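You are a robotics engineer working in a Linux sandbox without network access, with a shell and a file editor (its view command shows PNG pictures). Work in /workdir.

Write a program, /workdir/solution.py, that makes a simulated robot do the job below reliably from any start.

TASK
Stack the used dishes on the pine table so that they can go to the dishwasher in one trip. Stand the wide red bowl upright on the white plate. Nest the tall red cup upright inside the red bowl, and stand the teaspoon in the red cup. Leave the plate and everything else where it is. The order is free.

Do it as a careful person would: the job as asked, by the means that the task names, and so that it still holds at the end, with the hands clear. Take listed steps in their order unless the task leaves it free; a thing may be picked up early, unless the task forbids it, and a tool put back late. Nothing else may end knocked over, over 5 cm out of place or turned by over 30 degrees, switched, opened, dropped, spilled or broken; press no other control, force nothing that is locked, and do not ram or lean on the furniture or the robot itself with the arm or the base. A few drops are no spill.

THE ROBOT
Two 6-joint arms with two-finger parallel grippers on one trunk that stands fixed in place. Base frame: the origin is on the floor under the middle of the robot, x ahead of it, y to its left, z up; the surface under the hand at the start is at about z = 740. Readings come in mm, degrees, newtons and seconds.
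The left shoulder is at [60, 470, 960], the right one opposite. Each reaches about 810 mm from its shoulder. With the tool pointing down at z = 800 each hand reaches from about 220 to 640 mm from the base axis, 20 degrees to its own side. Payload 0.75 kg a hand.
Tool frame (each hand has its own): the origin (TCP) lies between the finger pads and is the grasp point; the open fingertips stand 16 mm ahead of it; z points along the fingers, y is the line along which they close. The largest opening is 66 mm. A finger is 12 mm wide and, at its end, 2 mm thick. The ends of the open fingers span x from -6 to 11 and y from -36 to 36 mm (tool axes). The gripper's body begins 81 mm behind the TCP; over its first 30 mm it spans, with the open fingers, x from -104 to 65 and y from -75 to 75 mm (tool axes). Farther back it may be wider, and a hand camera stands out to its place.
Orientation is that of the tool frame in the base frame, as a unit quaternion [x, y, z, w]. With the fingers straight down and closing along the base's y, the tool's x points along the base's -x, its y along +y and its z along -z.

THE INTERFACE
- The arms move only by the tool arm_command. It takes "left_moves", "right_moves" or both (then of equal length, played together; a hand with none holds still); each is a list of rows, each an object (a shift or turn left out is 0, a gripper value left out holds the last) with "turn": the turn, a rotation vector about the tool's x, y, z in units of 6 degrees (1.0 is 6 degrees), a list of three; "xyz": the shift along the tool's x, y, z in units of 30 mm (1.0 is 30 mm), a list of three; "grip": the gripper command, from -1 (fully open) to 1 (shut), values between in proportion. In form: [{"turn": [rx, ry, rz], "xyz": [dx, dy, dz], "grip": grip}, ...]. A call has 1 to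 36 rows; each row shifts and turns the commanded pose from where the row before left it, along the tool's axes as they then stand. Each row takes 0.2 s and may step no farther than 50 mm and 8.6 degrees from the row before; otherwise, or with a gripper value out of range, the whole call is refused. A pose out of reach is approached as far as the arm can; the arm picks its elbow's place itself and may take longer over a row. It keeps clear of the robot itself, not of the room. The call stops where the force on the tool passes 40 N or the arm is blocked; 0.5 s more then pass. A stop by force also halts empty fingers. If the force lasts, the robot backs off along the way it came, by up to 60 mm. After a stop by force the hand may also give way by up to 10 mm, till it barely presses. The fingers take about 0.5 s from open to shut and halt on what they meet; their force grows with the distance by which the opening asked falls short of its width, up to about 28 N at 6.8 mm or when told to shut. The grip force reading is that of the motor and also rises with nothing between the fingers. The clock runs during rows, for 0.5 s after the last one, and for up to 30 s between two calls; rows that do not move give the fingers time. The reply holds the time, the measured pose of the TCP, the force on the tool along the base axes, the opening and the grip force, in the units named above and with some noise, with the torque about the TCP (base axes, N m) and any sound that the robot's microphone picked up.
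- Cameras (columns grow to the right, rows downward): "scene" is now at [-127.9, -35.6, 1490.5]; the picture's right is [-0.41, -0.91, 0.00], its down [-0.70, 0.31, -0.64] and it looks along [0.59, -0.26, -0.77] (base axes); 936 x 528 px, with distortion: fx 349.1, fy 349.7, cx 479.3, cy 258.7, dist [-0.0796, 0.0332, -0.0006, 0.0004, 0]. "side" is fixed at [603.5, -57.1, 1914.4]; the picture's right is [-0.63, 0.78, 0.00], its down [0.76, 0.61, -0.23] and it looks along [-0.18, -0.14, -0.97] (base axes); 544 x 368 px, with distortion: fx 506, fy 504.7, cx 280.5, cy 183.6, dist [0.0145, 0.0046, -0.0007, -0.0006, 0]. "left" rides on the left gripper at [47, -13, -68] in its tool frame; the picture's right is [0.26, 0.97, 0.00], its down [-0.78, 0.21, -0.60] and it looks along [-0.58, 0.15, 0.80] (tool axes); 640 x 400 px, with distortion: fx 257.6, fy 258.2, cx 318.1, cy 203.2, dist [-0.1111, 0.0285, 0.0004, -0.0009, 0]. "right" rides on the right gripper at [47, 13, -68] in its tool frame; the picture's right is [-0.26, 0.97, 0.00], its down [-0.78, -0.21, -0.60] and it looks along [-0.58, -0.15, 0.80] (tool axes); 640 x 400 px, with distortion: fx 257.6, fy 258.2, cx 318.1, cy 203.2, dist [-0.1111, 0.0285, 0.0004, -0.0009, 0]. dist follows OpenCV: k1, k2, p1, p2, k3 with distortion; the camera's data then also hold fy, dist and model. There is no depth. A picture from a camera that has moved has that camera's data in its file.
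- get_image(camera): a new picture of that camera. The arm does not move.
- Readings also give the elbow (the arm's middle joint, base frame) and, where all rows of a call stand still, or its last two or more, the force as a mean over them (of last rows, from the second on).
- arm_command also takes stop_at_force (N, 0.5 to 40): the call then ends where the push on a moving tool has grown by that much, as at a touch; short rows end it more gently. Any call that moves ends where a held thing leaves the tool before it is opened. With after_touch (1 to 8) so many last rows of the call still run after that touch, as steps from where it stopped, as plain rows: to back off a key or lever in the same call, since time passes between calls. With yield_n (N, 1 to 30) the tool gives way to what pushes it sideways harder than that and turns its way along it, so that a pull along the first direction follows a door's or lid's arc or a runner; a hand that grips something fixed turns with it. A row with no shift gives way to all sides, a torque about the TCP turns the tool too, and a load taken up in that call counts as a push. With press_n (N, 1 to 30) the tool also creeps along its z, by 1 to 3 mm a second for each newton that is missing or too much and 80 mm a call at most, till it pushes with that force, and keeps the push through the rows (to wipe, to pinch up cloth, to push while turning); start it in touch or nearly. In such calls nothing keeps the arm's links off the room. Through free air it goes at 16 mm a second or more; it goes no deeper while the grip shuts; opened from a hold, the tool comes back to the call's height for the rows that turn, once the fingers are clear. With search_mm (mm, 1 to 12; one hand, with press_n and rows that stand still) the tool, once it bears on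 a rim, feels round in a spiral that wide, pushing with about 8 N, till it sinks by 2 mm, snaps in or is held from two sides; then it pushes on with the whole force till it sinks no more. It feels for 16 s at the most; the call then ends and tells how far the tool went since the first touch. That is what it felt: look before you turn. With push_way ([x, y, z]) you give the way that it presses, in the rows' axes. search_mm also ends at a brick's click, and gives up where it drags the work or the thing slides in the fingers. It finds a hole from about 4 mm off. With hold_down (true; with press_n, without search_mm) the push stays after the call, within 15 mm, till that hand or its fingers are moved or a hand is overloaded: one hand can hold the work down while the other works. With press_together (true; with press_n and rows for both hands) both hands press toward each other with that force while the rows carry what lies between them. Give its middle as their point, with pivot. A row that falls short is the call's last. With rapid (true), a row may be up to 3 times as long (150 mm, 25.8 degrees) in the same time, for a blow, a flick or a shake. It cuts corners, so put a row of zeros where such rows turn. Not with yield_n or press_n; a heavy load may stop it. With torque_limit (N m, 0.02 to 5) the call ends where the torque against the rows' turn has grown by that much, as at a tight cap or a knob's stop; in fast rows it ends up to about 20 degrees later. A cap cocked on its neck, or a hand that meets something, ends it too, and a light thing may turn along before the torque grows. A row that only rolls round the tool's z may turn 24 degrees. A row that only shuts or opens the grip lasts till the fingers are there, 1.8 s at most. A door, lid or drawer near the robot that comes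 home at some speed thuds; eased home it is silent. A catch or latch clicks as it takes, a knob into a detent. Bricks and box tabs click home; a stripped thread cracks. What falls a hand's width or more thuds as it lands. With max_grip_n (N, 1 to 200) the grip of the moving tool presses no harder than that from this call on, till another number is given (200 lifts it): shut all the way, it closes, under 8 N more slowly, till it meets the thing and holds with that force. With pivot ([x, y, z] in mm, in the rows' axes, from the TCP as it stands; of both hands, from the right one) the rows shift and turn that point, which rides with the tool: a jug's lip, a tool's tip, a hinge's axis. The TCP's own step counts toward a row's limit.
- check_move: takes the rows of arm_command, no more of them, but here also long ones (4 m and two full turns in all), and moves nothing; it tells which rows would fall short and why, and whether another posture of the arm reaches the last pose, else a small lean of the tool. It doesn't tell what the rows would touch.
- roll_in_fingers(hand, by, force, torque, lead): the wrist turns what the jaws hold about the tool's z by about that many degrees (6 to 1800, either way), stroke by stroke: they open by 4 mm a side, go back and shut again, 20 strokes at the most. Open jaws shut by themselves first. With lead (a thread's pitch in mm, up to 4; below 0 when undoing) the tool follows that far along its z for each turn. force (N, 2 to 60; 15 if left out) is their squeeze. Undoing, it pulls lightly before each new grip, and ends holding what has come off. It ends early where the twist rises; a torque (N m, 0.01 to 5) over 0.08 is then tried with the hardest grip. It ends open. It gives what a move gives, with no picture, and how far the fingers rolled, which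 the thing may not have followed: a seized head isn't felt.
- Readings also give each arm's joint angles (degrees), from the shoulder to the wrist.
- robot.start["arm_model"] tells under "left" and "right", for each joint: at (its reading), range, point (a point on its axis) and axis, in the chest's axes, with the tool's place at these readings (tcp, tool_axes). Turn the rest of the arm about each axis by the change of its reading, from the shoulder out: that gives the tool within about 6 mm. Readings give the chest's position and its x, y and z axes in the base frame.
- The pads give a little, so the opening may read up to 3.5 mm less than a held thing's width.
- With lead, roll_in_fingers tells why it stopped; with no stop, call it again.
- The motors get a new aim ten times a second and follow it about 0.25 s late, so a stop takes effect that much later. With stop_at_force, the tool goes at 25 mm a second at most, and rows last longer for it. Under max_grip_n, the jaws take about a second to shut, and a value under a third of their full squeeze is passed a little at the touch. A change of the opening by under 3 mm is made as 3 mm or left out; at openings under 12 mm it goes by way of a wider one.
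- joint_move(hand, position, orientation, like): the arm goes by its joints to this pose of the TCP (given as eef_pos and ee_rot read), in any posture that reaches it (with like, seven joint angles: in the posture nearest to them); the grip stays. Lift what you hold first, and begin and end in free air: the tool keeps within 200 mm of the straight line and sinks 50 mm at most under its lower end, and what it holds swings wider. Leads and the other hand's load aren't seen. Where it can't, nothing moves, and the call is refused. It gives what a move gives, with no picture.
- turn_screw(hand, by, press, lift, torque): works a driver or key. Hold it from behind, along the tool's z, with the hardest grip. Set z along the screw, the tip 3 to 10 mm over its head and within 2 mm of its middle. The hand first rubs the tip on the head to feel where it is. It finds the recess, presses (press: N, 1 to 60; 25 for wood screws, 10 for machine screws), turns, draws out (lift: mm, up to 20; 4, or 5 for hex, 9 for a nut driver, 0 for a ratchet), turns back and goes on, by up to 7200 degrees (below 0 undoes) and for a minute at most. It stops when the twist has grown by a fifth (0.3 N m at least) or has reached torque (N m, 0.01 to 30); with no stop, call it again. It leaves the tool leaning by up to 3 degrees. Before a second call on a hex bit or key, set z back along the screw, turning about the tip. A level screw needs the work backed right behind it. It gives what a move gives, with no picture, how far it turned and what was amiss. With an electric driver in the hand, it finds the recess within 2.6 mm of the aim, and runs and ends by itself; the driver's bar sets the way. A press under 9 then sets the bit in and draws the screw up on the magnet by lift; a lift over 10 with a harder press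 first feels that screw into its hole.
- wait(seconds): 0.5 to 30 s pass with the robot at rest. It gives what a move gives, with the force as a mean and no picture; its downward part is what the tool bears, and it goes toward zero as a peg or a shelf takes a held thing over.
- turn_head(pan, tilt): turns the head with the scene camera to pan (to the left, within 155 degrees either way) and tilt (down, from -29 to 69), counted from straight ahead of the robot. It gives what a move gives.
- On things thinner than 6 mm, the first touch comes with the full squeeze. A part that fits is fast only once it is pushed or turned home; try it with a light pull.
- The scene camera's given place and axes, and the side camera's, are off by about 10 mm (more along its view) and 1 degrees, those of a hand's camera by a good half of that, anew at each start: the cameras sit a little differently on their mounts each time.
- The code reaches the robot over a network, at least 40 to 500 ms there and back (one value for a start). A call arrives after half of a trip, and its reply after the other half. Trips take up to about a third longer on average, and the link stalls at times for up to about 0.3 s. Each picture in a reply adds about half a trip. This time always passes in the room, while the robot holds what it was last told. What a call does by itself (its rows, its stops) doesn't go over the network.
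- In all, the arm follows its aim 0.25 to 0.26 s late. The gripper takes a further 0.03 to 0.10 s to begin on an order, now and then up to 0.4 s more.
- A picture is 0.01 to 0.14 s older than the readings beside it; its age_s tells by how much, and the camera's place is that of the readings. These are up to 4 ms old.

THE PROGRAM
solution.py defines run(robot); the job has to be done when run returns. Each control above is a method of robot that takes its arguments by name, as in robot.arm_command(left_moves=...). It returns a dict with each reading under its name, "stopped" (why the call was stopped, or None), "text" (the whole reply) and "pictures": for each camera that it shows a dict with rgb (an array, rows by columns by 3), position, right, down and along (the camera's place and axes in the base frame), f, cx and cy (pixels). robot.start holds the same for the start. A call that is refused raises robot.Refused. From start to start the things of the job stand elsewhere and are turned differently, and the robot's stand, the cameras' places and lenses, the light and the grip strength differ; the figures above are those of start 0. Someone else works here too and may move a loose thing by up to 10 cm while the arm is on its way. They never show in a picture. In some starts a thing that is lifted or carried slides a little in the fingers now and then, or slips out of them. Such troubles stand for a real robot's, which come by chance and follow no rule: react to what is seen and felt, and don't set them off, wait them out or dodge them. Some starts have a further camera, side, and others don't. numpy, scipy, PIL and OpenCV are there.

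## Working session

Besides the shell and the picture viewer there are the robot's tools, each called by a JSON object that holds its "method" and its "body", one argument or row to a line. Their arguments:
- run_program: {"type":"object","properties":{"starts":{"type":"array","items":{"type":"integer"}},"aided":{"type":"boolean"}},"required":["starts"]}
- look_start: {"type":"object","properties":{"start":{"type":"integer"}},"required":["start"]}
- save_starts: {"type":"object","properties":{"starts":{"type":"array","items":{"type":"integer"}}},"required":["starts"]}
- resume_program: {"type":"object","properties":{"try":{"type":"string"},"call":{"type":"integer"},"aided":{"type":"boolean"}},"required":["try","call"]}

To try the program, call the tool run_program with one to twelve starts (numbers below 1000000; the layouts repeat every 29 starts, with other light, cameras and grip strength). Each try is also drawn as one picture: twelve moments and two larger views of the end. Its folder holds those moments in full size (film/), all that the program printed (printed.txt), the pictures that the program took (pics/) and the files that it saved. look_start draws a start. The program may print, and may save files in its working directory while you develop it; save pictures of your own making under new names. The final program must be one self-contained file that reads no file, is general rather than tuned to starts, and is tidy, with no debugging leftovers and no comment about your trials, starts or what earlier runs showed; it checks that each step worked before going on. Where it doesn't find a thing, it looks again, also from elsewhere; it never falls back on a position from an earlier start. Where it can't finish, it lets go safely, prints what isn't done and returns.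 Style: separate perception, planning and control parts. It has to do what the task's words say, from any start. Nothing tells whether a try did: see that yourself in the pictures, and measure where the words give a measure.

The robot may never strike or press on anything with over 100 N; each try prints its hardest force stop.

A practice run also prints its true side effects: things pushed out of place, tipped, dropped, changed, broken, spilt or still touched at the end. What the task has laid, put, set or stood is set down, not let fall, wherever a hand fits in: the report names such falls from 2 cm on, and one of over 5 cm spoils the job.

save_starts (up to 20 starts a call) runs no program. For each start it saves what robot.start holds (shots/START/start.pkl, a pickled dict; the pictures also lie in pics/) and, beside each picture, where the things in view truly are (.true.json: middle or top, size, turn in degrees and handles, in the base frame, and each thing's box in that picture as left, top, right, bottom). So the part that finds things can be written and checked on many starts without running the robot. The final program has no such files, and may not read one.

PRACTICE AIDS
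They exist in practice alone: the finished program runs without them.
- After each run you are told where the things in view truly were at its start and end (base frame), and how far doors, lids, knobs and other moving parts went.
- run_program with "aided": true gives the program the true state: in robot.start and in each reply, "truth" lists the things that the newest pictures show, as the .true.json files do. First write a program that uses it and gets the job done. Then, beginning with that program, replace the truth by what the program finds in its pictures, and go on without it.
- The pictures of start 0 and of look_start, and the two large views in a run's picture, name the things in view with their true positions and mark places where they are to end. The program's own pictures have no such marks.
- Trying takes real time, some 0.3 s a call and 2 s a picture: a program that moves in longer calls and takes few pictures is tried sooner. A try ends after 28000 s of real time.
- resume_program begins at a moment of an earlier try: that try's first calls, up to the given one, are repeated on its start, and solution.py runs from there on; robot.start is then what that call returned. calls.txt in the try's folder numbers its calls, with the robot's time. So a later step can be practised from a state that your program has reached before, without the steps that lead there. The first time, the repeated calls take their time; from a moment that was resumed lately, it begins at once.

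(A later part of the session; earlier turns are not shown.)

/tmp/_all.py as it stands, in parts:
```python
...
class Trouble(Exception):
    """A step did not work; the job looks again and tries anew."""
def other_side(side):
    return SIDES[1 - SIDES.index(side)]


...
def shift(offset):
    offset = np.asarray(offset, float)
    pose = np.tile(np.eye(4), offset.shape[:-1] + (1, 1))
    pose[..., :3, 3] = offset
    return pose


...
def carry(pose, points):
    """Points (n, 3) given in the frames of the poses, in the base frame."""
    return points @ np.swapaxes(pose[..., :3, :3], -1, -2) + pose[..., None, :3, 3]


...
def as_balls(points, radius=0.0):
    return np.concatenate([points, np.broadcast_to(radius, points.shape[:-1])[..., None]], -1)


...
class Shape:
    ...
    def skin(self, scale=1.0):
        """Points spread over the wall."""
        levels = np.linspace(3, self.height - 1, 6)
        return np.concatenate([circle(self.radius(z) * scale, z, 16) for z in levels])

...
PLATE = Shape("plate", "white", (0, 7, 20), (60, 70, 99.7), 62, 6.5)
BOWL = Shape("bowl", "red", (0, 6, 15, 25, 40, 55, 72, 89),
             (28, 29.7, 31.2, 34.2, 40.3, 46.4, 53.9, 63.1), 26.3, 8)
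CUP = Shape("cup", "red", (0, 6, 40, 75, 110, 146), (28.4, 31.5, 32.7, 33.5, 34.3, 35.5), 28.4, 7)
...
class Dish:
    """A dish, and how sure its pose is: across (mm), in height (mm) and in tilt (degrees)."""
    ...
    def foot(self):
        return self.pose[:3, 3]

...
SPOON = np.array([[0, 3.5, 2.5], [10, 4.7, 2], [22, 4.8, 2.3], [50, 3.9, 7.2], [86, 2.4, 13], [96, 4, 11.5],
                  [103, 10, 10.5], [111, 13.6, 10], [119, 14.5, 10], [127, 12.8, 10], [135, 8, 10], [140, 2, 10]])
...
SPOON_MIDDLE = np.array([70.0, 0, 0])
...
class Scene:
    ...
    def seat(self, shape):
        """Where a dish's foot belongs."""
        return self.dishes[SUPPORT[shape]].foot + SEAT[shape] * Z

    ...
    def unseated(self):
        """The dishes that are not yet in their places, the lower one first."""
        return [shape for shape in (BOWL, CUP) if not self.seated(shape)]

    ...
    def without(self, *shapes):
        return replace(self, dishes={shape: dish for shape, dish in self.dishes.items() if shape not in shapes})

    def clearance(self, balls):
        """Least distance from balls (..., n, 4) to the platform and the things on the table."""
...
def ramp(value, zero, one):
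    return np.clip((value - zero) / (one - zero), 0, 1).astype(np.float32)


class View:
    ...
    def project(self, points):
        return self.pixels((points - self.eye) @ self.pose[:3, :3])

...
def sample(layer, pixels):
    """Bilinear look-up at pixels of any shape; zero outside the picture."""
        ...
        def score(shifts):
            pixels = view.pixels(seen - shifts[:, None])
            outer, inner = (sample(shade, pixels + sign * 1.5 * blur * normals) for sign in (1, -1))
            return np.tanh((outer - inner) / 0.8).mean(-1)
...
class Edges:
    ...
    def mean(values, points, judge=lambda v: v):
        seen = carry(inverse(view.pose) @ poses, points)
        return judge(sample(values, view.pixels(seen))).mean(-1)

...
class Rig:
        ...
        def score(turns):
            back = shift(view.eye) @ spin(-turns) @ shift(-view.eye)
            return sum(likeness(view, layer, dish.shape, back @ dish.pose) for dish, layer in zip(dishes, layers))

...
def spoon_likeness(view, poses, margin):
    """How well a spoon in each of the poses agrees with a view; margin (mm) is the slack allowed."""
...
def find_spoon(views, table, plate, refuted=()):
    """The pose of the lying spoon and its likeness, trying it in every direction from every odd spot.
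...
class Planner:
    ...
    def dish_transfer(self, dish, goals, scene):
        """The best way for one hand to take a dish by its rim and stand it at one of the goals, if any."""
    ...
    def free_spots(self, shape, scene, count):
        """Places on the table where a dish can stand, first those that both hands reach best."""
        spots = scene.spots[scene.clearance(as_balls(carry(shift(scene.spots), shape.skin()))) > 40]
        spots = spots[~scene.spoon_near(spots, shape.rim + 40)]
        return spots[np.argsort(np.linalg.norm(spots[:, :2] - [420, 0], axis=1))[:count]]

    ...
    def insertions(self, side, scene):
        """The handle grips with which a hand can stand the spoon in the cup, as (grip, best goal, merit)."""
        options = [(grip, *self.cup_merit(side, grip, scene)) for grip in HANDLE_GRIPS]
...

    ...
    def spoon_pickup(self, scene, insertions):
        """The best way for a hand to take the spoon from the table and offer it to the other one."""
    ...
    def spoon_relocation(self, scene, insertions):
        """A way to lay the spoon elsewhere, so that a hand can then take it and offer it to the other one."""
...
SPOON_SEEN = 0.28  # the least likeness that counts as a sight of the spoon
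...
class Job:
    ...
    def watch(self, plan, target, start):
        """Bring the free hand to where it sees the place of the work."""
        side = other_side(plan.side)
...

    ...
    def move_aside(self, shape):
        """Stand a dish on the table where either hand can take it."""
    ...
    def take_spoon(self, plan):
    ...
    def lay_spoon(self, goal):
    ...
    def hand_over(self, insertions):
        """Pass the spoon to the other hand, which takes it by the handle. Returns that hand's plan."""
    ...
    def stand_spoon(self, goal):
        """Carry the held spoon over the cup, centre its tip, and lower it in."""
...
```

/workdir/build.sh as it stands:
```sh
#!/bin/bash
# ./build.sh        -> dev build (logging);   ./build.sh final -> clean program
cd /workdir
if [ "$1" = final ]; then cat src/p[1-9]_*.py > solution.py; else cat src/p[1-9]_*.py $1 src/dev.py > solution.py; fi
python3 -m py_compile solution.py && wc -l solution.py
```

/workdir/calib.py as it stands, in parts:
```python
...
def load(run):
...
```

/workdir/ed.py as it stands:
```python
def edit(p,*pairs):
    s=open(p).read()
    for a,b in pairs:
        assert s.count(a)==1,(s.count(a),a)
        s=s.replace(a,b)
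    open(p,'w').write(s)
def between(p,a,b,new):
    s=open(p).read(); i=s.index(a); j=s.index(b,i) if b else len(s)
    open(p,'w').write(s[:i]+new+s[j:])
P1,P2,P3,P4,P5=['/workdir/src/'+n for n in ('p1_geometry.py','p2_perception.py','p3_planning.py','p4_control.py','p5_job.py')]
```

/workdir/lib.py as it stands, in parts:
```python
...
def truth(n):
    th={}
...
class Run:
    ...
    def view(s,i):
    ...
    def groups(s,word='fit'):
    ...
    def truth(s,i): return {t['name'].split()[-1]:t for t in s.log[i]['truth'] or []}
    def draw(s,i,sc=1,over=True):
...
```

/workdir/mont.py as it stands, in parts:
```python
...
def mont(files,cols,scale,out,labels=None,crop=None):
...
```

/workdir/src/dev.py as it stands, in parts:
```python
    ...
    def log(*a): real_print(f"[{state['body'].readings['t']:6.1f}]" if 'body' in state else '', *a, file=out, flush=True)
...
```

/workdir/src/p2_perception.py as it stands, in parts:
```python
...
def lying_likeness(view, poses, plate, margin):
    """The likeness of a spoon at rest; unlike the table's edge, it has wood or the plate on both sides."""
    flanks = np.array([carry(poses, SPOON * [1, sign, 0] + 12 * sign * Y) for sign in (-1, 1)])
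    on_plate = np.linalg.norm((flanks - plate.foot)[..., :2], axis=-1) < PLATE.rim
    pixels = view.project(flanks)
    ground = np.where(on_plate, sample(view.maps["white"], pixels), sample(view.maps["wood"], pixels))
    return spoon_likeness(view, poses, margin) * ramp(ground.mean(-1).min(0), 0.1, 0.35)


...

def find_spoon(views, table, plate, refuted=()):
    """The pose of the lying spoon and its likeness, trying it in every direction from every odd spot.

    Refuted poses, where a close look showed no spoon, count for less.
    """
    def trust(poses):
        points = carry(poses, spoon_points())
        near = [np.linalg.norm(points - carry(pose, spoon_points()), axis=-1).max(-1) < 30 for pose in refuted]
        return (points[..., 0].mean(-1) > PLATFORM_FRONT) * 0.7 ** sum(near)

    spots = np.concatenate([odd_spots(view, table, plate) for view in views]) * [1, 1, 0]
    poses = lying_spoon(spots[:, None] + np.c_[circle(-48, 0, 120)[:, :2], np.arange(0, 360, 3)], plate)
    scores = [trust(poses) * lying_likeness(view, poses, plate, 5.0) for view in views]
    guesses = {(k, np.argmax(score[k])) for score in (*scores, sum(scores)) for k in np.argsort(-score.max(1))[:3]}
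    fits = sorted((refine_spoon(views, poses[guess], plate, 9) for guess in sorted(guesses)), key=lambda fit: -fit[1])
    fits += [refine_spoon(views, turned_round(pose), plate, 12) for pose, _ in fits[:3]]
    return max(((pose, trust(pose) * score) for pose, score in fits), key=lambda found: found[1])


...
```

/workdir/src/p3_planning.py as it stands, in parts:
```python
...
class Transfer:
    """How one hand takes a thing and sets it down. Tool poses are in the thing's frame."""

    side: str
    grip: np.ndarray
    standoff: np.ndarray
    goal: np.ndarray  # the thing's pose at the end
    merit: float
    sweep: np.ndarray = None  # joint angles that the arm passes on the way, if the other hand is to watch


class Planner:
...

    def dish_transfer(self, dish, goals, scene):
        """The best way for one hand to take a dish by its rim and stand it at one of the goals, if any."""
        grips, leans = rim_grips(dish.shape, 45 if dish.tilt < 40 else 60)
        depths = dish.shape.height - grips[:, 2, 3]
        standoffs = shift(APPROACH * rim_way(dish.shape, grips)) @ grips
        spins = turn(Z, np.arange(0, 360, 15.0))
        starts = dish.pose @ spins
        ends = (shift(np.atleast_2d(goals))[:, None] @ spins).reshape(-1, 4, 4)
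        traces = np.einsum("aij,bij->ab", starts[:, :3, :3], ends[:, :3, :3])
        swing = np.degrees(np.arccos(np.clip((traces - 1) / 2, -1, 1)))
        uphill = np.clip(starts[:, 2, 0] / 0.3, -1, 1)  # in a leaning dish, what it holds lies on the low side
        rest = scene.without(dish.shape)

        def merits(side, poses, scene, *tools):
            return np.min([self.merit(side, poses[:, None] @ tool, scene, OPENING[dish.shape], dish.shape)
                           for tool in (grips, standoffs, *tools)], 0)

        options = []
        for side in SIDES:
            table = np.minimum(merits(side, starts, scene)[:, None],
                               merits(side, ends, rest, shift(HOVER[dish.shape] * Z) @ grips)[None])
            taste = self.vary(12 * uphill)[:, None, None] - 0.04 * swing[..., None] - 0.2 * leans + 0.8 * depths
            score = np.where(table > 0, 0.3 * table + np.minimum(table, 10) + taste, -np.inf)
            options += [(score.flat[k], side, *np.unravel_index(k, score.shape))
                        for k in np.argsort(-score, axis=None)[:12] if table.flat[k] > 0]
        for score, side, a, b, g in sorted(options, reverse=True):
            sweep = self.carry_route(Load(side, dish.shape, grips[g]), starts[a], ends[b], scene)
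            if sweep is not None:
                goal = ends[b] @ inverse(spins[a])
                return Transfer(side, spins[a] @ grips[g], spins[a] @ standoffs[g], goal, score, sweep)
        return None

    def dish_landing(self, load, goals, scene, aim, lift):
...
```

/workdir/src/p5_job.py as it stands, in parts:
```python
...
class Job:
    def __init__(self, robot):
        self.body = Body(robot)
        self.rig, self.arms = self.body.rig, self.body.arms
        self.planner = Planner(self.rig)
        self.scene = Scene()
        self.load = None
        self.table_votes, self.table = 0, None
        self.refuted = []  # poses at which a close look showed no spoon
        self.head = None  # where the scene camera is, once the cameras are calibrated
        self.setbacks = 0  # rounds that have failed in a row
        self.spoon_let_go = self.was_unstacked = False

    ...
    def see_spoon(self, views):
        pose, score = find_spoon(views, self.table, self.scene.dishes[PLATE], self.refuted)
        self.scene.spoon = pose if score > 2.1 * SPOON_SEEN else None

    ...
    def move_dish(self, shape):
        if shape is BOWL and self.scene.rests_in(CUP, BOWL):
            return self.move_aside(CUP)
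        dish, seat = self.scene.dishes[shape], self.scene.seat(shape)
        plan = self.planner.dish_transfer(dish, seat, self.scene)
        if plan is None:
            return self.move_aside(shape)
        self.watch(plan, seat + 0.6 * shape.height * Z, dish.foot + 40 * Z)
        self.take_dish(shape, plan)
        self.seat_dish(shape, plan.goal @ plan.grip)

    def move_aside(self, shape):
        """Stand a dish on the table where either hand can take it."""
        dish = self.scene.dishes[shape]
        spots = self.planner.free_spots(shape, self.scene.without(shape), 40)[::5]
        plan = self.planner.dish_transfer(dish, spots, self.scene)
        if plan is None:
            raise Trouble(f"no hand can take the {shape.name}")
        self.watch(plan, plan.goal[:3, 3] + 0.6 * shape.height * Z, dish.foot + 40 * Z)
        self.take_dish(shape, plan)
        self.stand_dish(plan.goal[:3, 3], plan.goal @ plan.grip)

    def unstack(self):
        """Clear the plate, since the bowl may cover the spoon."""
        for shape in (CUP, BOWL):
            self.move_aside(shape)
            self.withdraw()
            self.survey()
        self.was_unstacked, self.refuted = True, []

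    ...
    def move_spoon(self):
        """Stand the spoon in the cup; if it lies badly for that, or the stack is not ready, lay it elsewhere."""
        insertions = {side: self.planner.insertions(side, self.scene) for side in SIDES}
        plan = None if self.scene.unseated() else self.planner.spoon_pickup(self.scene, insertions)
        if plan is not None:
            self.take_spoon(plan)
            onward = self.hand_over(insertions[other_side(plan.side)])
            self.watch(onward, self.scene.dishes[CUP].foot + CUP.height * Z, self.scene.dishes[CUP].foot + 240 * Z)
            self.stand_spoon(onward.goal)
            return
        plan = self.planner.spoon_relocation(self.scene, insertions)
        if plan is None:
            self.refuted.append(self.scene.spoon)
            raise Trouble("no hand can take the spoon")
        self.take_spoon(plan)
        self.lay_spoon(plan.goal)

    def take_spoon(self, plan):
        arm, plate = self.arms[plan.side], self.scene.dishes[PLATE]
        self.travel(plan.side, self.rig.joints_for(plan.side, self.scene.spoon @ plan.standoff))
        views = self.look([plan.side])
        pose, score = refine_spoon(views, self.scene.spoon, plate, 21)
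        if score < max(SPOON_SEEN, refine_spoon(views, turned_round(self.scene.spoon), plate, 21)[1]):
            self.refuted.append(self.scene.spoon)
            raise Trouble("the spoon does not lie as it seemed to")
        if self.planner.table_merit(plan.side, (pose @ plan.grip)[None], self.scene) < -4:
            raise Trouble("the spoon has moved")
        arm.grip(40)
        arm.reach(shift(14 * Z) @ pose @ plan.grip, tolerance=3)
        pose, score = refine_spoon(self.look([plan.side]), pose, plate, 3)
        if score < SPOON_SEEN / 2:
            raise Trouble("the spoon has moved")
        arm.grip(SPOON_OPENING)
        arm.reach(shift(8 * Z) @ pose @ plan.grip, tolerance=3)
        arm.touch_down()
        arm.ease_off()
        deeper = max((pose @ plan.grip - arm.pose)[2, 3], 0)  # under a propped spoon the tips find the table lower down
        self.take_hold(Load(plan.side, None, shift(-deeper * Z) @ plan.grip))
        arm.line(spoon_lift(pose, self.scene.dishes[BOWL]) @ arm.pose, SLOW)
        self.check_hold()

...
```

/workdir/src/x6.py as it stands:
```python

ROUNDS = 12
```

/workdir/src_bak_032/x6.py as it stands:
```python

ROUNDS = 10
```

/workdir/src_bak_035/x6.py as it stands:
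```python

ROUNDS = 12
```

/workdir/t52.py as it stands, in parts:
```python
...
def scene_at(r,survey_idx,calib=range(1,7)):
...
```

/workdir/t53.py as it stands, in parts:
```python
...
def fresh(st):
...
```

```bash
cd /workdir && python3 - <<'E'
from ed import *
edit(P3,('''    sweep: np.ndarray = None  # joint angles that the arm passes on the way, if the other hand is to watch
''','''    sweep: np.ndarray = None  # joint angles that the arm passes on the way, if the other hand is to watch
    slack: float = 0.0  # what it has to spare, in degrees of a joint or mm of room, where that is least
'''),
('''            options += [(score.flat[k], side, *np.unravel_index(k, score.shape))''','''            options += [(score.flat[k], table.flat[k], side, *np.unravel_index(k, score.shape))'''),
('''        for score, side, a, b, g in sorted(options, reverse=True):''','''        for score, slack, side, a, b, g in sorted(options, reverse=True):'''),
('''goal, score, sweep)
        return None
''','''goal, score, sweep, slack)
        return None

    def dish_relay(self, dish, scene):
        """The best way to stand a dish on the table, judged also by the way on from there to its seat."""
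        shape, plans = dish.shape, []
        for spot in self.free_spots(shape, scene.without(shape), 60)[::3]:
            plan = self.dish_transfer(dish, spot, scene)
            if plan is not None:
                later = replace(scene, dishes={**scene.dishes, shape: Dish(shape, shift(spot))})
                onward = self.dish_transfer(later.dishes[shape], scene.seat(shape), later)
                plans.append(replace(plan, slack=min(plan.slack, onward.slack if onward else 0)))
        return max(plans, key=lambda plan: plan.merit + 2 * min(plan.slack, 20), default=None)
'''),
('''    def dish_transfer(self, dish, goals, scene):
        """The best way for one hand to take a dish by its rim and stand it at one of the goals, if any."""''',
'''    def dish_transfer(self, dish, foot, scene):
        """The best way for one hand to take a dish by its rim and stand it with its foot there, if any."""'''),
('''        starts = dish.pose @ spins
        ends = (shift(np.atleast_2d(goals))[:, None] @ spins).reshape(-1, 4, 4)
''','''        starts, ends = dish.pose @ spins, shift(foot) @ spins
'''))
between(P5,"        plan = self.planner.dish_transfer(dish, seat, self.scene)\n","        self.watch(plan, seat +",'''        plan = self.planner.dish_transfer(dish, seat, self.scene)
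        if plan is None:
            return self.move_aside(shape)
        if plan.slack < 8 + 6 * self.setbacks:  # it may go better in two legs
            relay = self.planner.dish_relay(dish, self.scene)
            if relay is not None and relay.slack > plan.slack + 4:
                return self.move_aside(shape, relay)
''')
edit(P5,('''    def move_aside(self, shape):
        """Stand a dish on the table where either hand can take it."""
        dish = self.scene.dishes[shape]
        spots = self.planner.free_spots(shape, self.scene.without(shape), 40)[::5]
        plan = self.planner.dish_transfer(dish, spots, self.scene)
''','''    def move_aside(self, shape, plan=None):
        """Stand a dish on the table, where it can well be taken again."""
        dish = self.scene.dishes[shape]
        plan = plan or self.planner.dish_relay(dish, self.scene)
'''))
E
cat > t54.py <<'E'
from t53 import *
rng=np.random.default_rng(1)
for st in (1,4,6,17,20,13):
    P,sc=fresh(st); out=f"{st:2d}"; t0=time.time()
    for sh in (BOWL,CUP):
        p=P.dish_transfer(sc.dishes[sh],sc.seat(sh),sc); q=P.dish_relay(sc.dishes[sh],sc)
        out+=f" | {sh.name}{sc.dishes[sh].foot[:2]} {p.side[0]} s{p.slack:.0f} relay {q.side[0]} {q.goal[:2,3]} s{q.slack:.0f}"
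        sc.dishes[sh]=Dish(sh,shift(sc.seat(sh)))
    print(out,f'{time.time()-t0:.1f}s',flush=True)
# moved things
n=dict(ok=0,relay=0,tight=0,none=0)
for k in range(120):
    st=k%29; P,sc=fresh(st); sh=(PLATE,BOWL,CUP)[k%3]
    while True:
        a=rng.uniform(0,7); f=sc.dishes[sh].foot+rng.uniform(50,100)*np.array([np.cos(a),np.sin(a),0])
        if sc.without(sh).clearance(as_balls(carry(shift(f),sh.skin())))>5: break
    sc.dishes[sh]=Dish(sh,shift(f))
    for s in (BOWL,CUP):
        p=P.dish_transfer(sc.dishes[s],sc.seat(s),sc); kind='ok'
        if p is None or p.slack<8:
            q=P.dish_relay(sc.dishes[s],sc)
            kind='relay' if q and q.slack>(p.slack+4 if p else 0) else 'tight' if p else 'none'
            if kind!='relay': print(st,sh.name,'moved;',s.name,sc.dishes[s].foot[:2].round(),sc.seat(s)[:2].round(),kind,p and round(p.slack),q and round(q.slack))
        n[kind]+=1; sc.dishes[s]=Dish(s,shift(sc.seat(s)))
print(n)
E
timeout 550 python3 t54.py
```

```text
 1 | bowl[632. 217.] l s24 relay l [570. 160.] s23 | cup[ 478. -157.] r s7 relay r [490.   0.] s21 3.7s
 4 | bowl[489. 107.] l s16 relay l [410.   0.] s25 | cup[ 629. -206.] r s7 relay r [ 610. -160.] s23 3.8s
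 6 | bowl[540.  51.] l s10 relay l [410. -40.] s21 | cup[ 485. -192.] r s25 relay r [450. -80.] s25 4.4s
17 | bowl[548.  65.] l s8 relay l [410.   0.] s21 | cup[ 611. -190.] r s12 relay r [490.   0.] s19 3.9s
20 | bowl[571.  42.] l s15 relay l [570.  80.] s19 | cup[ 497. -130.] r s10 relay r [ 450. -120.] s10 4.4s
13 | bowl[ 663. -194.] r s20 relay r [ 570. -360.] s19 | cup[ 354. -186.] r s19 relay r [290.   0.] s23 4.6s
22 bowl moved; bowl [ 691. -115.] [333. -64.] tight 7 6
26 bowl moved; bowl [ 758. -130.] [429. -20.] none None None
12 bowl moved; bowl [ 715. -104.] [ 324. -283.] tight 1 2
7 bowl moved; bowl [635.  32.] [ 330. -145.] tight 6 6
28 bowl moved; bowl [685. 105.] [312.  38.] tight 6 6
2 bowl moved; bowl [675. -56.] [ 320. -115.] tight 4 5
{'ok': 223, 'relay': 11, 'tight': 5, 'none': 1}
```

```bash
cd /workdir && cat > t55.py <<'E'
"""cases for find_spoon: (name, views, table, plate, truth) -> /tmp/cases.pkl (indices only)"""
from t52 import *
import re
cases=[]
for d in sorted(glob.glob('runs/032_*')+glob.glob('runs/034_*')+glob.glob('runs/035_*')+glob.glob('runs/036_*')):
    n=os.path.basename(d); r=Run(n); seen=0; last=None
    for idx,line in r.groups('spoon'):
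        if len(idx)<3: continue
        tr=None
        for i in idx: tr=r.truth(i).get('teaspoon') or tr
        if tr is None or 'dishes' not in r.log[idx[0]] or len(r.log[idx[0]]['dishes'])<3: continue
        if n.startswith('036'):
            bowl=r.truth(idx[0]).get('bowl'); key=(tuple(tr['centre']),len(idx),bowl and bowl['centre'][2]>788, (r.truth(idx[0]).get('cup') or {'centre':[0,0,0]})['centre'][2]>830)
            if last is None: last=set()
            if key in last: continue
            last.add(key)
        sc,table,views=scene_at(r,idx[:3])
        cases.append((n,idx,table,sc.dishes,tr))
pickle.dump([(n,idx,t,{s.name:d.pose for s,d in ds.items()},tr) for n,idx,t,ds,tr in cases],open('/tmp/cases.pkl','wb')); print(len(cases))
E
python3 t55.py; cat > t56.py <<'E'
from lib import *
import lib
if len(sys.argv)>3: exec(open(sys.argv[3]).read(),lib.__dict__)
cases=pickle.load(open('/tmp/cases.pkl','rb')); runs={}
for n,idx,table,ds,tr in cases[int(sys.argv[1])::2]:
    if sys.argv[2] not in n: continue
    if n not in runs: runs={n:Run(n)}
    r=runs[n]; views=[r.view(i) for i in idx]
    for v in views: v.pose=r.log[v.n].get('pose',v.pose)
    plate=Dish(PLATE,ds['plate']); t0=time.time()
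    pose,s=lib.find_spoon(views,table,plate)
    c=carry(pose,SPOON_MIDDLE[None])[0]; e=np.hypot(*(c-tr['centre'])[:2]); dy=(np.degrees(np.arctan2(pose[1,0],pose[0,0]))-tr['yaw']+180)%360-180
    kind='OK' if e<25 and abs(dy)<20 else 'REV' if e<30 else 'PH'
    on=np.hypot(*(np.array(tr['centre'])-plate.foot)[:2]); stack=''.join(k[0] for k in ('bowl','cup') if ds[k][2,3]>743)
    print(f"{n[:3]}_{n[9:]:3s} v{idx[0]}+{len(idx)} r{on:4.0f} {stack:2s} {kind:3s} {s:.2f} e{e:.0f} y{dy:.0f}"+(f" at{c[:2].round()}" if kind=='PH' else ''),flush=True)
E
(python3 t56.py 0 0 > /tmp/a0 & python3 t56.py 1 0 > /tmp/a1; wait); sort /tmp/a0 /tmp/a1 > /tmp/base; paste - - < /tmp/base | column -t -s$'\t'
```

```text
74bash: column: command not found
```

```bash
cd /workdir && pr -2 -t -w 130 /tmp/base
```

```text
032_114 v45+3 r 244 bc OK  1.20 e3 y-0				 035_136 v45+3 r 248 bc OK  1.19 e3 y0
032_115 v45+3 r 325 bc OK  1.07 e5 y0				 035_137 v45+3 r 291 bc OK  0.84 e3 y-0
032_117 v45+3 r 221 bc OK  1.19 e5 y1				 035_138 v45+3 r 222 bc OK  0.85 e5 y-1
032_118 v52+3 r 196 bc OK  0.73 e9 y-0				 036_0	 v12+3 r  47	PH  0.57 e123 y-81 at[ 415. -366.]
032_119 v45+3 r 223 bc OK  1.03 e4 y1				 036_0	 v176+7 r  49 bc PH  0.75 e98 y-172 at[ 248. -252.]
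032_119 v50+3 r 130 bc OK  0.86 e5 y2				 036_0	 v31+3 r  49 b	PH  0.51 e638 y-41 at[ 659. -821.]
032_119 v58+3 r 264 bc OK  0.81 e5 y0				 036_0	 v50+3 r  49 bc PH  0.49 e626 y-40 at[ 654. -810.]
032_119 v66+3 r 188 bc OK  1.06 e5 y-0				 036_0	 v50+4 r  49 bc PH  0.49 e626 y-40 at[ 654. -810.]
032_119 v71+3 r 197 bc OK  0.93 e5 y2				 036_0	 v50+5 r  49 bc PH  0.52 e96 y178 at[ 251. -245.]
032_119 v76+3 r	 93 bc OK  0.45 e8 y3				 036_0	 v50+6 r  49 bc PH  0.66 e109 y-74 at[ 420. -345.]
032_119 v76+4 r	 93 bc OK  0.88 e15 y-4				 036_0	 v7+3 r 273    OK  0.91 e1 y0
032_119 v86+3 r	 96 bc OK  0.57 e6 y-1				 036_1	 v12+3 r 220	OK  1.33 e9 y0
032_119 v86+4 r	 96 bc OK  0.92 e12 y-6				 036_1	 v158+3 r  46 bc PH  0.45 e131 y-109 at[234.   7.]
032_120 v45+3 r 319 bc OK  1.08 e4 y0				 036_1	 v158+4 r  46 bc PH  0.68 e688 y-28 at[847. 542.]
032_121 v45+3 r 371 bc OK  1.07 e4 y-0				 036_1	 v166+5 r  46 bc PH  0.74 e699 y-27 at[861. 542.]
032_122 v53+3 r 379 bc OK  0.93 e5 y1				 036_1	 v166+6 r  46 bc OK  0.75 e6 y1
032_122 v61+3 r 378 bc OK  1.25 e8 y-0				 036_1	 v17+3 r 232	OK  1.22 e9 y0
032_123 v45+3 r 350 bc OK  1.32 e10 y1				 036_1	 v201+3 r  47 b	 PH  0.49 e137 y-109 at[236.  -1.]
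032_124 v45+3 r 292 bc OK  0.97 e4 y0				 036_1	 v217+3 r  47	 OK  0.52 e3 y-0
032_125 v45+3 r 240 bc OK  1.00 e6 y1				 036_1	 v22+3 r  46	OK  0.51 e1 y0
032_125 v50+3 r 266 bc OK  0.98 e6 y1				 036_1	 v41+3 r  45 b	PH  0.43 e596 y-154 at[734. 532.]
032_126 v45+3 r 221 bc OK  1.21 e2 y0				 036_1	 v7+3 r 218    OK  1.57 e9 y0
034_119 v45+3 r 223 bc OK  1.10 e4 y1				 036_2	 v12+3 r  44	PH  0.43 e84 y140 at[ 407. -173.]
034_119 v50+3 r 275 bc OK  0.92 e5 y2				 036_2	 v31+3 r  45 b	PH  0.42 e793 y17 at[ 647. -842.]
035_127 v45+3 r 241 bc OK  1.00 e1 y0				 036_2	 v50+3 r  45 bc PH  0.41 e793 y17 at[ 646. -841.]
035_127 v53+3 r 257 bc OK  1.14 e2 y-2				 036_2	 v50+4 r  45 bc PH  0.47 e492 y106 at[692. 268.]
035_128 v45+3 r 382 bc OK  1.40 e5 y-2				 036_2	 v50+5 r  45 bc PH  0.53 e806 y18 at[ 653. -853.]
035_129 v45+3 r 247 bc OK  0.72 e6 y1				 036_2	 v50+6 r  45 bc PH  0.65 e491 y53 at[830.  59.]
035_130 v45+3 r 299 bc OK  1.08 e5 y1				 036_2	 v7+3 r 197    OK  1.44 e7 y-1
035_131 v45+3 r 383 bc OK  1.13 e5 y0				 036_3	 v110+3 r  50	 OK  0.51 e14 y-2
035_132 v73+3 r 241 bc OK  1.13 e1 y0				 036_3	 v12+3 r  50	OK  0.51 e9 y-0
035_132 v78+3 r 237 bc OK  0.95 e1 y1				 036_3	 v31+3 r  49 b	PH  0.42 e197 y92 at[ 198. -118.]
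035_132 v83+3 r 238 bc OK  1.06 e1 y-2				 036_3	 v50+3 r  50 bc PH  0.43 e956 y127 at[ 643. -843.]
035_133 v45+3 r 243 bc OK  1.04 e8 y2				 036_3	 v50+4 r  50 bc PH  0.48 e495 y150 at[763. 228.]
035_133 v50+3 r 179 bc OK  0.91 e7 y2				 036_3	 v50+5 r  50 bc PH  0.64 e558 y-117 at[816. 264.]
035_134 v50+3 r 354 bc OK  1.61 e5 y-2				 036_3	 v68+6 r  50 bc PH  0.86 e560 y-119 at[818. 264.]
035_135 v45+3 r 216 bc OK  1.11 e2 y0				 036_3	 v7+3 r 226    OK  1.45 e0 y0
```

```bash
cd /workdir && cat > v2.py <<'E'
def lying_likeness(view, poses, plate, margin):
    flanks = np.array([carry(poses, SPOON * [1, sign, 0] + 12 * sign * Y) for sign in (-1, 1)])
    on_plate = np.linalg.norm((flanks - plate.foot)[..., :2], axis=-1) < PLATE.rim
    pixels = view.project(flanks)
    ground = np.where(on_plate, sample(view.maps["white"], pixels), sample(view.maps["wood"], pixels))
    bare = sample(view.maps["wood"], view.project(carry(poses, SPOON * [1, 0, 1]))).mean(-1)
    return spoon_likeness(view, poses, margin) * ramp(ground.mean(-1).min(0), 0.1, 0.35) * (1 + 0.8 * on_plate.all(0).mean(-1)**2) - 0.15 * ramp(bare, 0.6, 1)
E
(python3 t56.py 0 0 v2.py > /tmp/a0 & python3 t56.py 1 0 v2.py > /tmp/a1; wait); sort /tmp/a0 /tmp/a1 | sed 's/^03//' > /tmp/v2;  pr -2 -t -w 120 /tmp/v2 | expand | tr -s ' '
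```

```text
2_114 v45+3 r 244 bc OK 1.20 e3 y-0 5_136 v45+3 r 248 bc OK 1.19 e3 y0
2_115 v45+3 r 325 bc OK 1.07 e5 y0 5_137 v45+3 r 291 bc OK 0.84 e3 y-0
2_117 v45+3 r 221 bc OK 1.19 e5 y1 5_138 v45+3 r 222 bc OK 0.85 e5 y-1
2_118 v52+3 r 196 bc OK 0.73 e9 y-0 6_0 v12+3 r 47 OK 0.92 e2 y2
2_119 v45+3 r 223 bc OK 1.03 e4 y1 6_0 v176+7 r 49 bc OK 1.32 e4 y4
2_119 v50+3 r 130 bc OK 0.86 e5 y2 6_0 v31+3 r 49 b OK 0.55 e6 y4
2_119 v58+3 r 264 bc OK 0.71 e5 y0 6_0 v50+3 r 49 bc OK 0.54 e6 y5
2_119 v66+3 r 188 bc OK 1.06 e5 y-0 6_0 v50+4 r 49 bc OK 0.54 e6 y5
2_119 v71+3 r 197 bc OK 0.93 e5 y2 6_0 v50+5 r 49 bc OK 0.79 e5 y12
2_119 v76+3 r 93 bc OK 0.69 e6 y-0 6_0 v50+6 r 49 bc OK 0.94 e6 y13
2_119 v76+4 r 93 bc OK 1.20 e14 y-4 6_0 v7+3 r 273 OK 0.91 e1 y0
2_119 v86+3 r 96 bc OK 0.78 e6 y-1 6_1 v12+3 r 220 OK 1.33 e9 y0
2_119 v86+4 r 96 bc OK 1.24 e12 y-6 6_1 v158+3 r 46 bc REV 0.84 e5 y-179
2_120 v45+3 r 319 bc OK 1.08 e4 y0 6_1 v158+4 r 46 bc REV 0.84 e5 y-179
2_121 v45+3 r 371 bc OK 1.07 e4 y-0 6_1 v166+5 r 46 bc REV 0.83 e4 y-179
2_122 v53+3 r 379 bc OK 0.93 e5 y1 6_1 v166+6 r 46 bc OK 1.36 e6 y1
2_122 v61+3 r 378 bc OK 1.25 e8 y-0 6_1 v17+3 r 232 OK 1.22 e9 y0
2_123 v45+3 r 350 bc OK 1.32 e10 y1 6_1 v201+3 r 47 b REV 0.80 e6 y-179
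2_124 v45+3 r 292 bc OK 0.97 e4 y0 6_1 v217+3 r 47 OK 0.87 e3 y-0
2_125 v45+3 r 240 bc OK 1.00 e6 y1 6_1 v22+3 r 46 OK 0.85 e1 y0
2_125 v50+3 r 266 bc OK 0.98 e6 y1 6_1 v41+3 r 45 b OK 0.80 e11 y-3
2_126 v45+3 r 221 bc OK 1.21 e2 y0 6_1 v7+3 r 218 OK 1.57 e9 y0
4_119 v45+3 r 223 bc OK 1.10 e4 y1 6_2 v12+3 r 44 OK 0.93 e4 y2
4_119 v50+3 r 275 bc OK 0.92 e5 y2 6_2 v31+3 r 45 b OK 0.61 e3 y3
5_127 v45+3 r 241 bc OK 1.00 e1 y0 6_2 v50+3 r 45 bc OK 0.62 e2 y2
5_127 v53+3 r 257 bc OK 1.14 e2 y-2 6_2 v50+4 r 45 bc OK 0.62 e2 y2
5_128 v45+3 r 382 bc OK 1.40 e5 y-2 6_2 v50+5 r 45 bc OK 0.78 e3 y2
5_129 v45+3 r 247 bc OK 0.72 e6 y1 6_2 v50+6 r 45 bc OK 1.10 e7 y0
5_130 v45+3 r 299 bc OK 1.08 e5 y1 6_2 v7+3 r 197 OK 1.44 e7 y-1
5_131 v45+3 r 383 bc OK 1.13 e5 y0 6_3 v110+3 r 50 OK 0.94 e10 y-2
5_132 v73+3 r 241 bc OK 1.13 e1 y0 6_3 v12+3 r 50 OK 0.92 e9 y-0
5_132 v78+3 r 237 bc OK 0.94 e1 y1 6_3 v31+3 r 49 b REV 0.53 e11 y-179
5_132 v83+3 r 238 bc OK 1.06 e1 y-2 6_3 v50+3 r 50 bc REV 0.49 e16 y-170
5_133 v45+3 r 243 bc OK 1.04 e8 y2 6_3 v50+4 r 50 bc OK 0.49 e8 y-5
5_133 v50+3 r 179 bc OK 0.91 e7 y2 6_3 v50+5 r 50 bc PH 0.64 e558 y-117 at[816. 264.]
5_134 v50+3 r 354 bc OK 1.61 e5 y-2 6_3 v68+6 r 50 bc OK 0.98 e9 y-5
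5_135 v45+3 r 216 bc OK 1.11 e2 y0 6_3 v7+3 r 226 OK 1.45 e0 y0
```

```bash
cd /workdir && python3 - <<'E'
from ed import *
edit(P2,('''    """The likeness of a spoon at rest; unlike the table's edge, it has wood or the plate on both sides."""
''','''    """The likeness of a spoon at rest; unlike the table's edge, it has wood or the plate on both sides.

    On the pale and even plate, steel stands out less, and less is needed.
    """
'''),
('''    return spoon_likeness(view, poses, margin) * ramp(ground.mean(-1).min(0), 0.1, 0.35)
''','''    weight = ramp(ground.mean(-1).min(0), 0.1, 0.35) * (1 + 0.8 * on_plate.all(0).mean(-1) ** 2)
    return weight * spoon_likeness(view, poses, margin)
'''))
edit(P5,("if score > 2.1 * SPOON_SEEN else None","if score > 1.2 * SPOON_SEEN * np.sqrt(len(views)) else None"))
E
cat > v3.py <<'E'
_fs=find_spoon
def find_spoon(views,table,plate,refuted=()):
    return _fs(views,0*table,plate)
_os=odd_spots
def odd_spots(view,table,plate): return _os(view,table,plate)[-5:]
E
(python3 t56.py 0 03 v3.py > /tmp/a0 & python3 t56.py 1 03 v3.py > /tmp/a1; wait); sort /tmp/a0 /tmp/a1 | grep PH | awk '{for(i=1;i<=NF;i++) if($i=="PH") printf "%s:%s ", $1,$(i+1)}'; echo; ./build.sh src/x6.py
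for k in 0:162.7 2:168.3 3:195.5; do head -1 runs/036_start${k%:*}/calls.txt >/dev/null; grep -n "${k#*:}" runs/036_start${k%:*}/calls.txt | head -2 | cut -c1-150; done
```

```text
032_114:0.43 032_115:0.42 032_117:0.41 032_118:0.35 032_119:0.44 032_119:0.44 032_119:0.45 032_119:0.47 032_119:0.42 032_120:0.40 032_121:0.62 032_122:0.43 032_122:0.43 032_123:0.45 032_124:0.43 032_125:0.44 032_125:0.45 032_126:0.41 034_119:0.43 034_119:0.42 035_127:0.37 035_127:0.36 035_128:0.42 035_129:0.57 035_130:0.48 035_131:0.39 035_132:0.52 035_132:0.46 035_132:0.52 035_133:0.45 035_133:0.45 035_134:0.42 035_135:0.42 035_136:0.46 035_137:0.50 035_138:0.40 036_0:0.40 036_1:0.18 036_1:0.45 036_1:0.50 036_2:0.68 036_3:0.39 
2253 solution.py
136:136 162.7 s arm_command
138:138 168.3 s arm_command
151:151 195.5 s arm_command
```

```bash
cd /workdir && python3 - <<'E'
from ed import *
edit(P5,('''        plan = None if self.scene.unseated() else self.planner.spoon_pickup(self.scene, insertions)
        if plan is not None:
            self.take_spoon(plan)
            onward = self.hand_over(insertions[other_side(plan.side)])
            self.watch(onward, self.scene.dishes[CUP].foot + CUP.height * Z, self.scene.dishes[CUP].foot + 240 * Z)
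            self.stand_spoon(onward.goal)
            return
        plan = self.planner.spoon_relocation(self.scene, insertions)
        if plan is None:
            self.refuted.append(self.scene.spoon)
            raise Trouble("no hand can take the spoon")
        self.take_spoon(plan)
        self.lay_spoon(plan.goal)
''','''        direct = None if self.scene.unseated() else self.planner.spoon_pickup(self.scene, insertions)
        plan = direct or self.planner.spoon_relocation(self.scene, insertions)
        self.doubted.append(self.scene.spoon)
        if plan is None:
            raise Trouble("no hand can take the spoon")
        self.take_spoon(plan)
        self.doubted.clear()
        if direct is None:
            return self.lay_spoon(plan.goal)
        onward = self.hand_over(insertions[other_side(plan.side)])
        self.watch(onward, self.scene.dishes[CUP].foot + CUP.height * Z, self.scene.dishes[CUP].foot + 240 * Z)
        self.stand_spoon(onward.goal)
'''),
('''            self.refuted.append(self.scene.spoon)
            raise Trouble("the spoon does not lie''','''            raise Trouble("the spoon does not lie'''),
("self.refuted = []  # poses at which a close look showed no spoon","self.doubted = []  # poses at which the spoon seemed to lie but could not be taken"),
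("self.scene.dishes[PLATE], self.refuted)","self.scene.dishes[PLATE], self.doubted)"),
("self.was_unstacked, self.refuted = True, []","self.was_unstacked, self.doubted = True, []"))
edit(P2,("def find_spoon(views, table, plate, refuted=()):","def find_spoon(views, table, plate, doubted=()):"),
("    Refuted poses, where a close look showed no spoon, count for less.","    Doubted poses count for less."),
("for pose in refuted]","for pose in doubted]"))
E
./build.sh src/x6.py; sed -i 's/ROUNDS = 12/ROUNDS = 14/' src/x6.py; ./build.sh src/x6.py; sed -n 134,138p runs/036_start0/calls.txt;  sed -n 136,140p runs/036_start2/calls.txt
```

```text
2251 solution.py
2251 solution.py
134 158.0 s arm_command
135 159.0 s arm_command
136 162.7 s arm_command
137 162.9 s get_image
138 163.1 s get_image
136 164.0 s arm_command
137 165.1 s arm_command
138 168.3 s arm_command
139 168.4 s get_image
140 168.6 s get_image
```

{"method": "resume_program", "body": {
  "try": "036_start2",
  "call": 138,
  "aided": true
}}

```text
start 2: the program ran to its end; ended at 928 s after 458 calls; force stops 0; side effects: none; picture: runs/037_start2/film.png
truly, at the start (base frame, mm): red bowl middle [587.0, -100.0, 785.0], turned -85.0 degrees; side plate middle [320.0, -115.0, 750.0], turned 180.0 degrees; red cup middle [499.0, -239.0, 813.0], turned 36.0 degrees; teaspoon middle [277.0, 72.0, 747.0], turned 88.0 degrees
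truly, at the end (base frame, mm): red bowl middle [322.0, -115.0, 791.0], turned -166.0 degrees; side plate middle [320.0, -115.0, 750.0], turned -180.0 degrees; red cup middle [321.0, -116.0, 840.0], turned 55.0 degrees; teaspoon middle [366.0, -103.0, 758.0], turned 101.0 degrees
Trying again: no hand can take the spoon
Trying again: no hand can take the spoon
Trying again: no hand can take the spoon
Trying again: the spoon does not lie as it seemed to
Trying again: the right hand has no good grip
Trying again: the spoon does not lie as it seemed to
Trying again: no hand can take the spoon
Trying again: the left hand has no good grip
Trying again: no hand can take the spoon
Trying again: no hand can take the spoon
Not done: standing the spoon in the cup.
```

```bash
cd /workdir; grep -E "TROUBLE|SETUP|grip 0|spoon \[|move_|unstack|Error|put_aside|touch" runs/037_start2/out.txt | cut -c1-135 | sed 's/ T(.*//' | tr -s ' ' | head -70
```

```text
[ 194.3] spoon ['s9', 'l10', 'r11'] 0.53 [ 368.5 -105. 759. ] yaw 105 z 756 err[ 3.5 -5. 1. ]
[ 222.1] spoon ['s9', 'l10', 'r11', 'l16'] 0.58 [837.1 58.2 747. ] yaw 153 z 742 err[472.1 158.2 -11. ]
[ 231.4] spoon ['s9', 'l10', 'r11', 'l16', 'r17'] 0.58 [634. 231.3 747. ] yaw 74 z 742 err[269. 331.3 -11. ]
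[ 240.2] spoon ['s9', 'l10', 'r11', 'l16', 'r17', 'l18'] 0.86 [ 369.2 -102.8 759.2] yaw 105 z 756 err[ 4.2 -2.8 1.2]
[ 240.2] move_spoon
[ 240.2] TROUBLE no hand can take the spoon
[ 240.2] spoon ['s19', 'l20', 'r21'] 0.53 [828.4 58.7 747. ] yaw 160 z 742 err[463.4 158.7 -11. ]
[ 273.6] spoon ['s19', 'l20', 'r21', 'l26'] 0.66 [828.7 58.2 747. ] yaw 161 z 742 err[463.7 158.2 -11. ]
[ 283.0] spoon ['s19', 'l20', 'r21', 'l26', 'r27'] 0.66 [828.7 58.2 747. ] yaw 161 z 742 err[463.7 158.2 -11. ]
[ 291.6] spoon ['s19', 'l20', 'r21', 'l26', 'r27', 'l28'] 0.75 [319.4 -84.5 757.1] yaw 43 z 750 err[-45.6 15.5 -0.9]
[ 300.9] spoon ['s19', 'l20', 'r21', 'l26', 'r27', 'l28', 'r29'] 0.92 [828.1 59.5 747. ] yaw 160 z 742 err[463.1 159.5 -11. ]
[ 300.9] move_spoon
[ 300.9] TROUBLE no hand can take the spoon
[ 300.9] spoon ['s30', 'l31', 'r32'] 0.47 [317.2 -85.3 756.5] yaw 43 z 749 err[-47.8 14.7 -1.5]
[ 334.1] spoon ['s30', 'l31', 'r32', 'l37'] 0.48 [693.5 254.1 747. ] yaw -148 z 742 err[328.5 354.1 -11. ]
[ 343.4] spoon ['s30', 'l31', 'r32', 'l37', 'r38'] 0.71 [321.9 -77.4 757.9] yaw 39 z 748 err[-43.1 22.6 -0.1]
[ 352.1] spoon ['s30', 'l31', 'r32', 'l37', 'r38', 'l39'] 0.97 [318.4 -82.3 757.1] yaw 40 z 750 err[-46.6 17.7 -0.9]
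[ 352.1] move_spoon
[ 352.1] TROUBLE no hand can take the spoon
[ 352.1] spoon ['s40', 'l41', 'r42'] 0.51 [ 287.3 -114.8 757.3] yaw -111 z 752 err[-77.7 -14.8 -0.7]
[ 352.1] unstack
[ 352.1] move_aside cup
[ 378.9] right grip 0 -> 2.9 33.1 [ 308.3 -147.9 882.7] F [-7.5, -9.7, 0.5]
[ 392.7] touch [ 473.3 -229.4 860. ] [3.9, 3.2, 4.6] tips 843.7
[ 408.3] spoon ['s56', 'l57', 'r58'] 0.47 [ 369.2 -105.9 758.9] yaw -76 z 757 err[ 4.2 -5.9 0.9]
[ 408.3] move_aside bowl
[ 428.1] left grip 0 -> 2.2 33.1 [294.3 -77.6 814. ] F [-5.2, 13.5, 3.5]
[ 445.4] touch [544.9 124.1 808.7] [2.5, -0.8, 9.1] tips 792.8
[ 461.5] spoon ['s72', 'l73', 'r74'] 0.77 [ 368. -107.3 757.8] yaw -74 z 755 err[ 3. -7.3 -0.2]
[ 461.5] spoon ['s75', 'l76', 'r77'] 1.07 [ 370.5 -104.4 758.7] yaw 106 z 756 err[ 5.5 -4.4 0.7]
[ 461.5] move_spoon
[ 471.0] spoon ['r78'] 0.49 [369.6 -98.2 758.7] yaw 106 z 754 err[4.6 1.8 0.7]
[ 471.0] spoon ['r78'] 0.52 [364.2 -95.9 758.3] yaw -70 z 756 err[-0.8 4.1 0.3]
[ 471.0] TROUBLE the spoon does not lie as it seemed to
[ 476.6] spoon ['s79', 'l80', 'r81'] 0.76 [ 369.1 -107.5 757.8] yaw -74 z 755 err[ 4.1 -7.5 -0.2]
[ 476.6] move_spoon
[ 482.9] spoon ['r82'] 0.53 [ 372. -114. 758.8] yaw -70 z 754 err[ 7. -14. 0.8]
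[ 482.9] spoon ['r82'] 0.51 [ 372. -111.5 758.9] yaw 101 z 756 err[ 7. -11.5 0.9]
[ 487.4] spoon ['r83'] 0.57 [ 371.8 -114.5 758.8] yaw -70 z 754 err[ 6.8 -14.5 0.8]
[ 493.4] touch [ 369. -106.7 760.5] [1.8, 2.7, 5.1] tips 743.4
[ 495.5] right grip 0 -> 0.0 30.5 [ 367.2 -107.3 760.1] F [3.1, 5.9, -0.4]
[ 496.4] right grip 0 -> 0.0 30.9 [ 367.2 -107.3 760.1] F [2.9, 5.0, -0.6]
[ 497.8] TROUBLE the right hand has no good grip
[ 504.0] spoon ['s84', 'l85', 'r86'] 0.75 [ 372.2 -108. 758.6] yaw 102 z 756 err[ 6.2 -4. 0.6]
[ 504.0] move_spoon
[ 511.9] spoon ['r87'] 0.46 [ 372. -101. 759.4] yaw 104 z 754 err[6. 3. 1.4]
[ 511.9] spoon ['r87'] 0.55 [366.6 -98.7 758. ] yaw -73 z 756 err[0.6 5.3 0. ]
[ 511.9] TROUBLE the spoon does not lie as it seemed to
[ 517.7] spoon ['s88', 'l89', 'r90'] 0.56 [ 369.5 -114.4 758.8] yaw -78 z 756 err[ 3.5 -10.4 0.8]
[ 517.7] move_dish bowl
[ 517.7] move_aside bowl
[ 539.0] left grip 0 -> 3.2 33.1 [538.3 117.9 813.2] F [-1.7, 1.8, 3.9]
[ 554.3] touch [508.1 249.5 811.7] [-1.0, 0.1, 8.8] tips 795.8
[ 570.8] spoon ['s104', 'l105', 'r106'] 0.57 [ 367.8 -114.2 758.6] yaw -78 z 756 err[ 1.8 -10.2 0.6]
[ 570.8] move_dish bowl
[ 585.1] left grip 0 -> 3.2 33.0 [509.3 243.5 812.8] F [-1.9, 0.4, 4.6]
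[ 602.9] touch [303.9 -69.8 816.4] [0.1, 0.9, 9.2] tips 800.4
[ 619.3] spoon ['s123', 'l124', 'r125'] 0.51 [833.3 59.2 747. ] yaw 160 z 742 err[467.3 163.2 -11. ]
[ 619.3] move_dish cup
[ 634.8] right grip 0 -> 2.0 32.4 [ 477. -170. 862.6] F [-0.8, 0.6, 3.4]
[ 672.9] spoon ['s142', 'l143', 'r144'] 0.46 [ 280.4 -117.5 758.5] yaw -108 z 751 err[-85.6 -13.5 0.5]
[ 699.8] spoon ['s142', 'l143', 'r144', 'l149'] 0.48 [692.3 266. 747. ] yaw -149 z 742 err[326.3 370. -11. ]
[ 709.1] spoon ['s142', 'l143', 'r144', 'l149', 'r150'] 0.75 [324.2 -72.2 758.1] yaw 29 z 749 err[-41.8 31.8 0.1]
[ 709.1] move_spoon
[ 709.1] TROUBLE no hand can take the spoon
[ 709.1] spoon ['s151', 'l152', 'r153'] 0.51 [ 280.7 -117.3 758.5] yaw -108 z 751 err[-85.3 -13.3 0.5]
[ 741.2] spoon ['s151', 'l152', 'r153', 'l158'] 0.52 [831.8 60.8 747. ] yaw 156 z 742 err[465.8 164.8 -11. ]
[ 750.5] spoon ['s151', 'l152', 'r153', 'l158', 'r159'] 0.62 [342.6 -19.2 756.5] yaw -62 z 751 err[-23.4 84.8 -1.5]
[ 759.1] spoon ['s151', 'l152', 'r153', 'l158', 'r159', 'l160'] 0.84 [341.5 -19.7 758.5] yaw -61 z 755 err[-24.5 84.3 0.5]
[ 759.1] move_spoon
```

```bash
cd /workdir && python3 - <<'E'
from lib import *
r=Run('037_start2'); ims=[];lab=[]
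for i in (78,82,83,87):
    ims.append(cv2.resize(r.draw(i,2,True),None,fx=.75,fy=.75,interpolation=cv2.INTER_AREA)); lab.append(str(i))
mont(ims,2,1,'v/a.png',lab)
E
sed -n '/\[ 476.6\] move_spoon/,/TROUBLE/p' runs/037_start2/out.txt | cut -c1-150
```

```text
[ 476.6] move_spoon
[ 476.6] take_spoon
[ 482.9]       r pace36 at [367.  -99.7 815.4] off [0.1 0.5 2.3] 0.3deg F [3.6, 3.5, 4.8] w 66.0
[ 482.9]    spoon ['r82'] 0.53 [ 372.  -114.   758.8] yaw -70 z 754 err[  7.  -14.    0.8] T(103.0, 25, [744.0, 771.0])
[ 482.9]    spoon ['r82'] 0.51 [ 372.  -111.5  758.9] yaw 101 z 756 err[  7.  -11.5   0.9] T(103.0, 25, [744.0, 771.0])
[ 484.2]    right grip 40 -> 40.0 0.2 [366.9 -99.7 813.4] F [3.0, 2.6, 4.4]
[ 485.8]       r pace10 at [ 366.2 -106.3  781.4] off [-2.6 -1.2 -1.4] 0.6deg F [-11.2, -12.5, 2.9] w 40.0
[ 486.6]       r pace10 at [ 366.7 -106.3  780.6] off [-2.1 -1.2 -2.2] 0.5deg F [-6.6, -6.9, 3.2] w 40.0
[ 487.4]       r pace10 at [ 368.3 -104.6  781.9] off [-0.5  0.5 -0.9] 0.2deg F [-11.5, -10.9, 1.8] w 40.0
[ 487.4]    spoon ['r83'] 0.57 [ 371.8 -114.5  758.8] yaw -70 z 754 err[  6.8 -14.5   0.8] T(103.0, 25, [744.0, 771.0])
[ 488.7]    right grip 26.0 -> 26.0 0.0 [ 369.7 -104.5  781.9] F [-2.4, -2.7, 2.7]
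[ 489.5]       r pace10 at [ 371.4 -102.7  782.1] off [2.8 2.9 5.3] 1.0deg F [0.3, 0.8, 4.5] w 26.0
[ 490.4]       r pace10 at [ 371.  -103.1  779.6] off [2.5 2.5 2.8] 0.7deg F [2.9, 3.8, 3.7] w 26.0
[ 491.2]       r pace10 at [ 369.2 -105.6  776.9] off [ 0.7 -0.   0.1] 0.2deg F [0.0, -0.3, 3.1] w 26.0
[ 493.4]    touch [ 369.  -106.7  760.5] [1.8, 2.7, 5.1] tips 743.4
[ 494.5]       r pace4 at [ 367.7 -107.9  760. ] off [-0.9 -2.3 -2.4] 0.8deg F [2.4, 1.7, 0.4] w 26.0
[ 495.5]    right grip 0 -> 0.0 30.5 [ 367.2 -107.3  760.1] F [3.1, 5.9, -0.4]
[ 496.4]    right grip 0 -> 0.0 30.9 [ 367.2 -107.3  760.1] F [2.9, 5.0, -0.6]
[ 497.8]    right grip 26.0 -> 26.0 0.0 [ 367.3 -108.3  760.1] F [1.8, 2.8, 0.6]
[ 497.8] TROUBLE the right hand has no good grip
```

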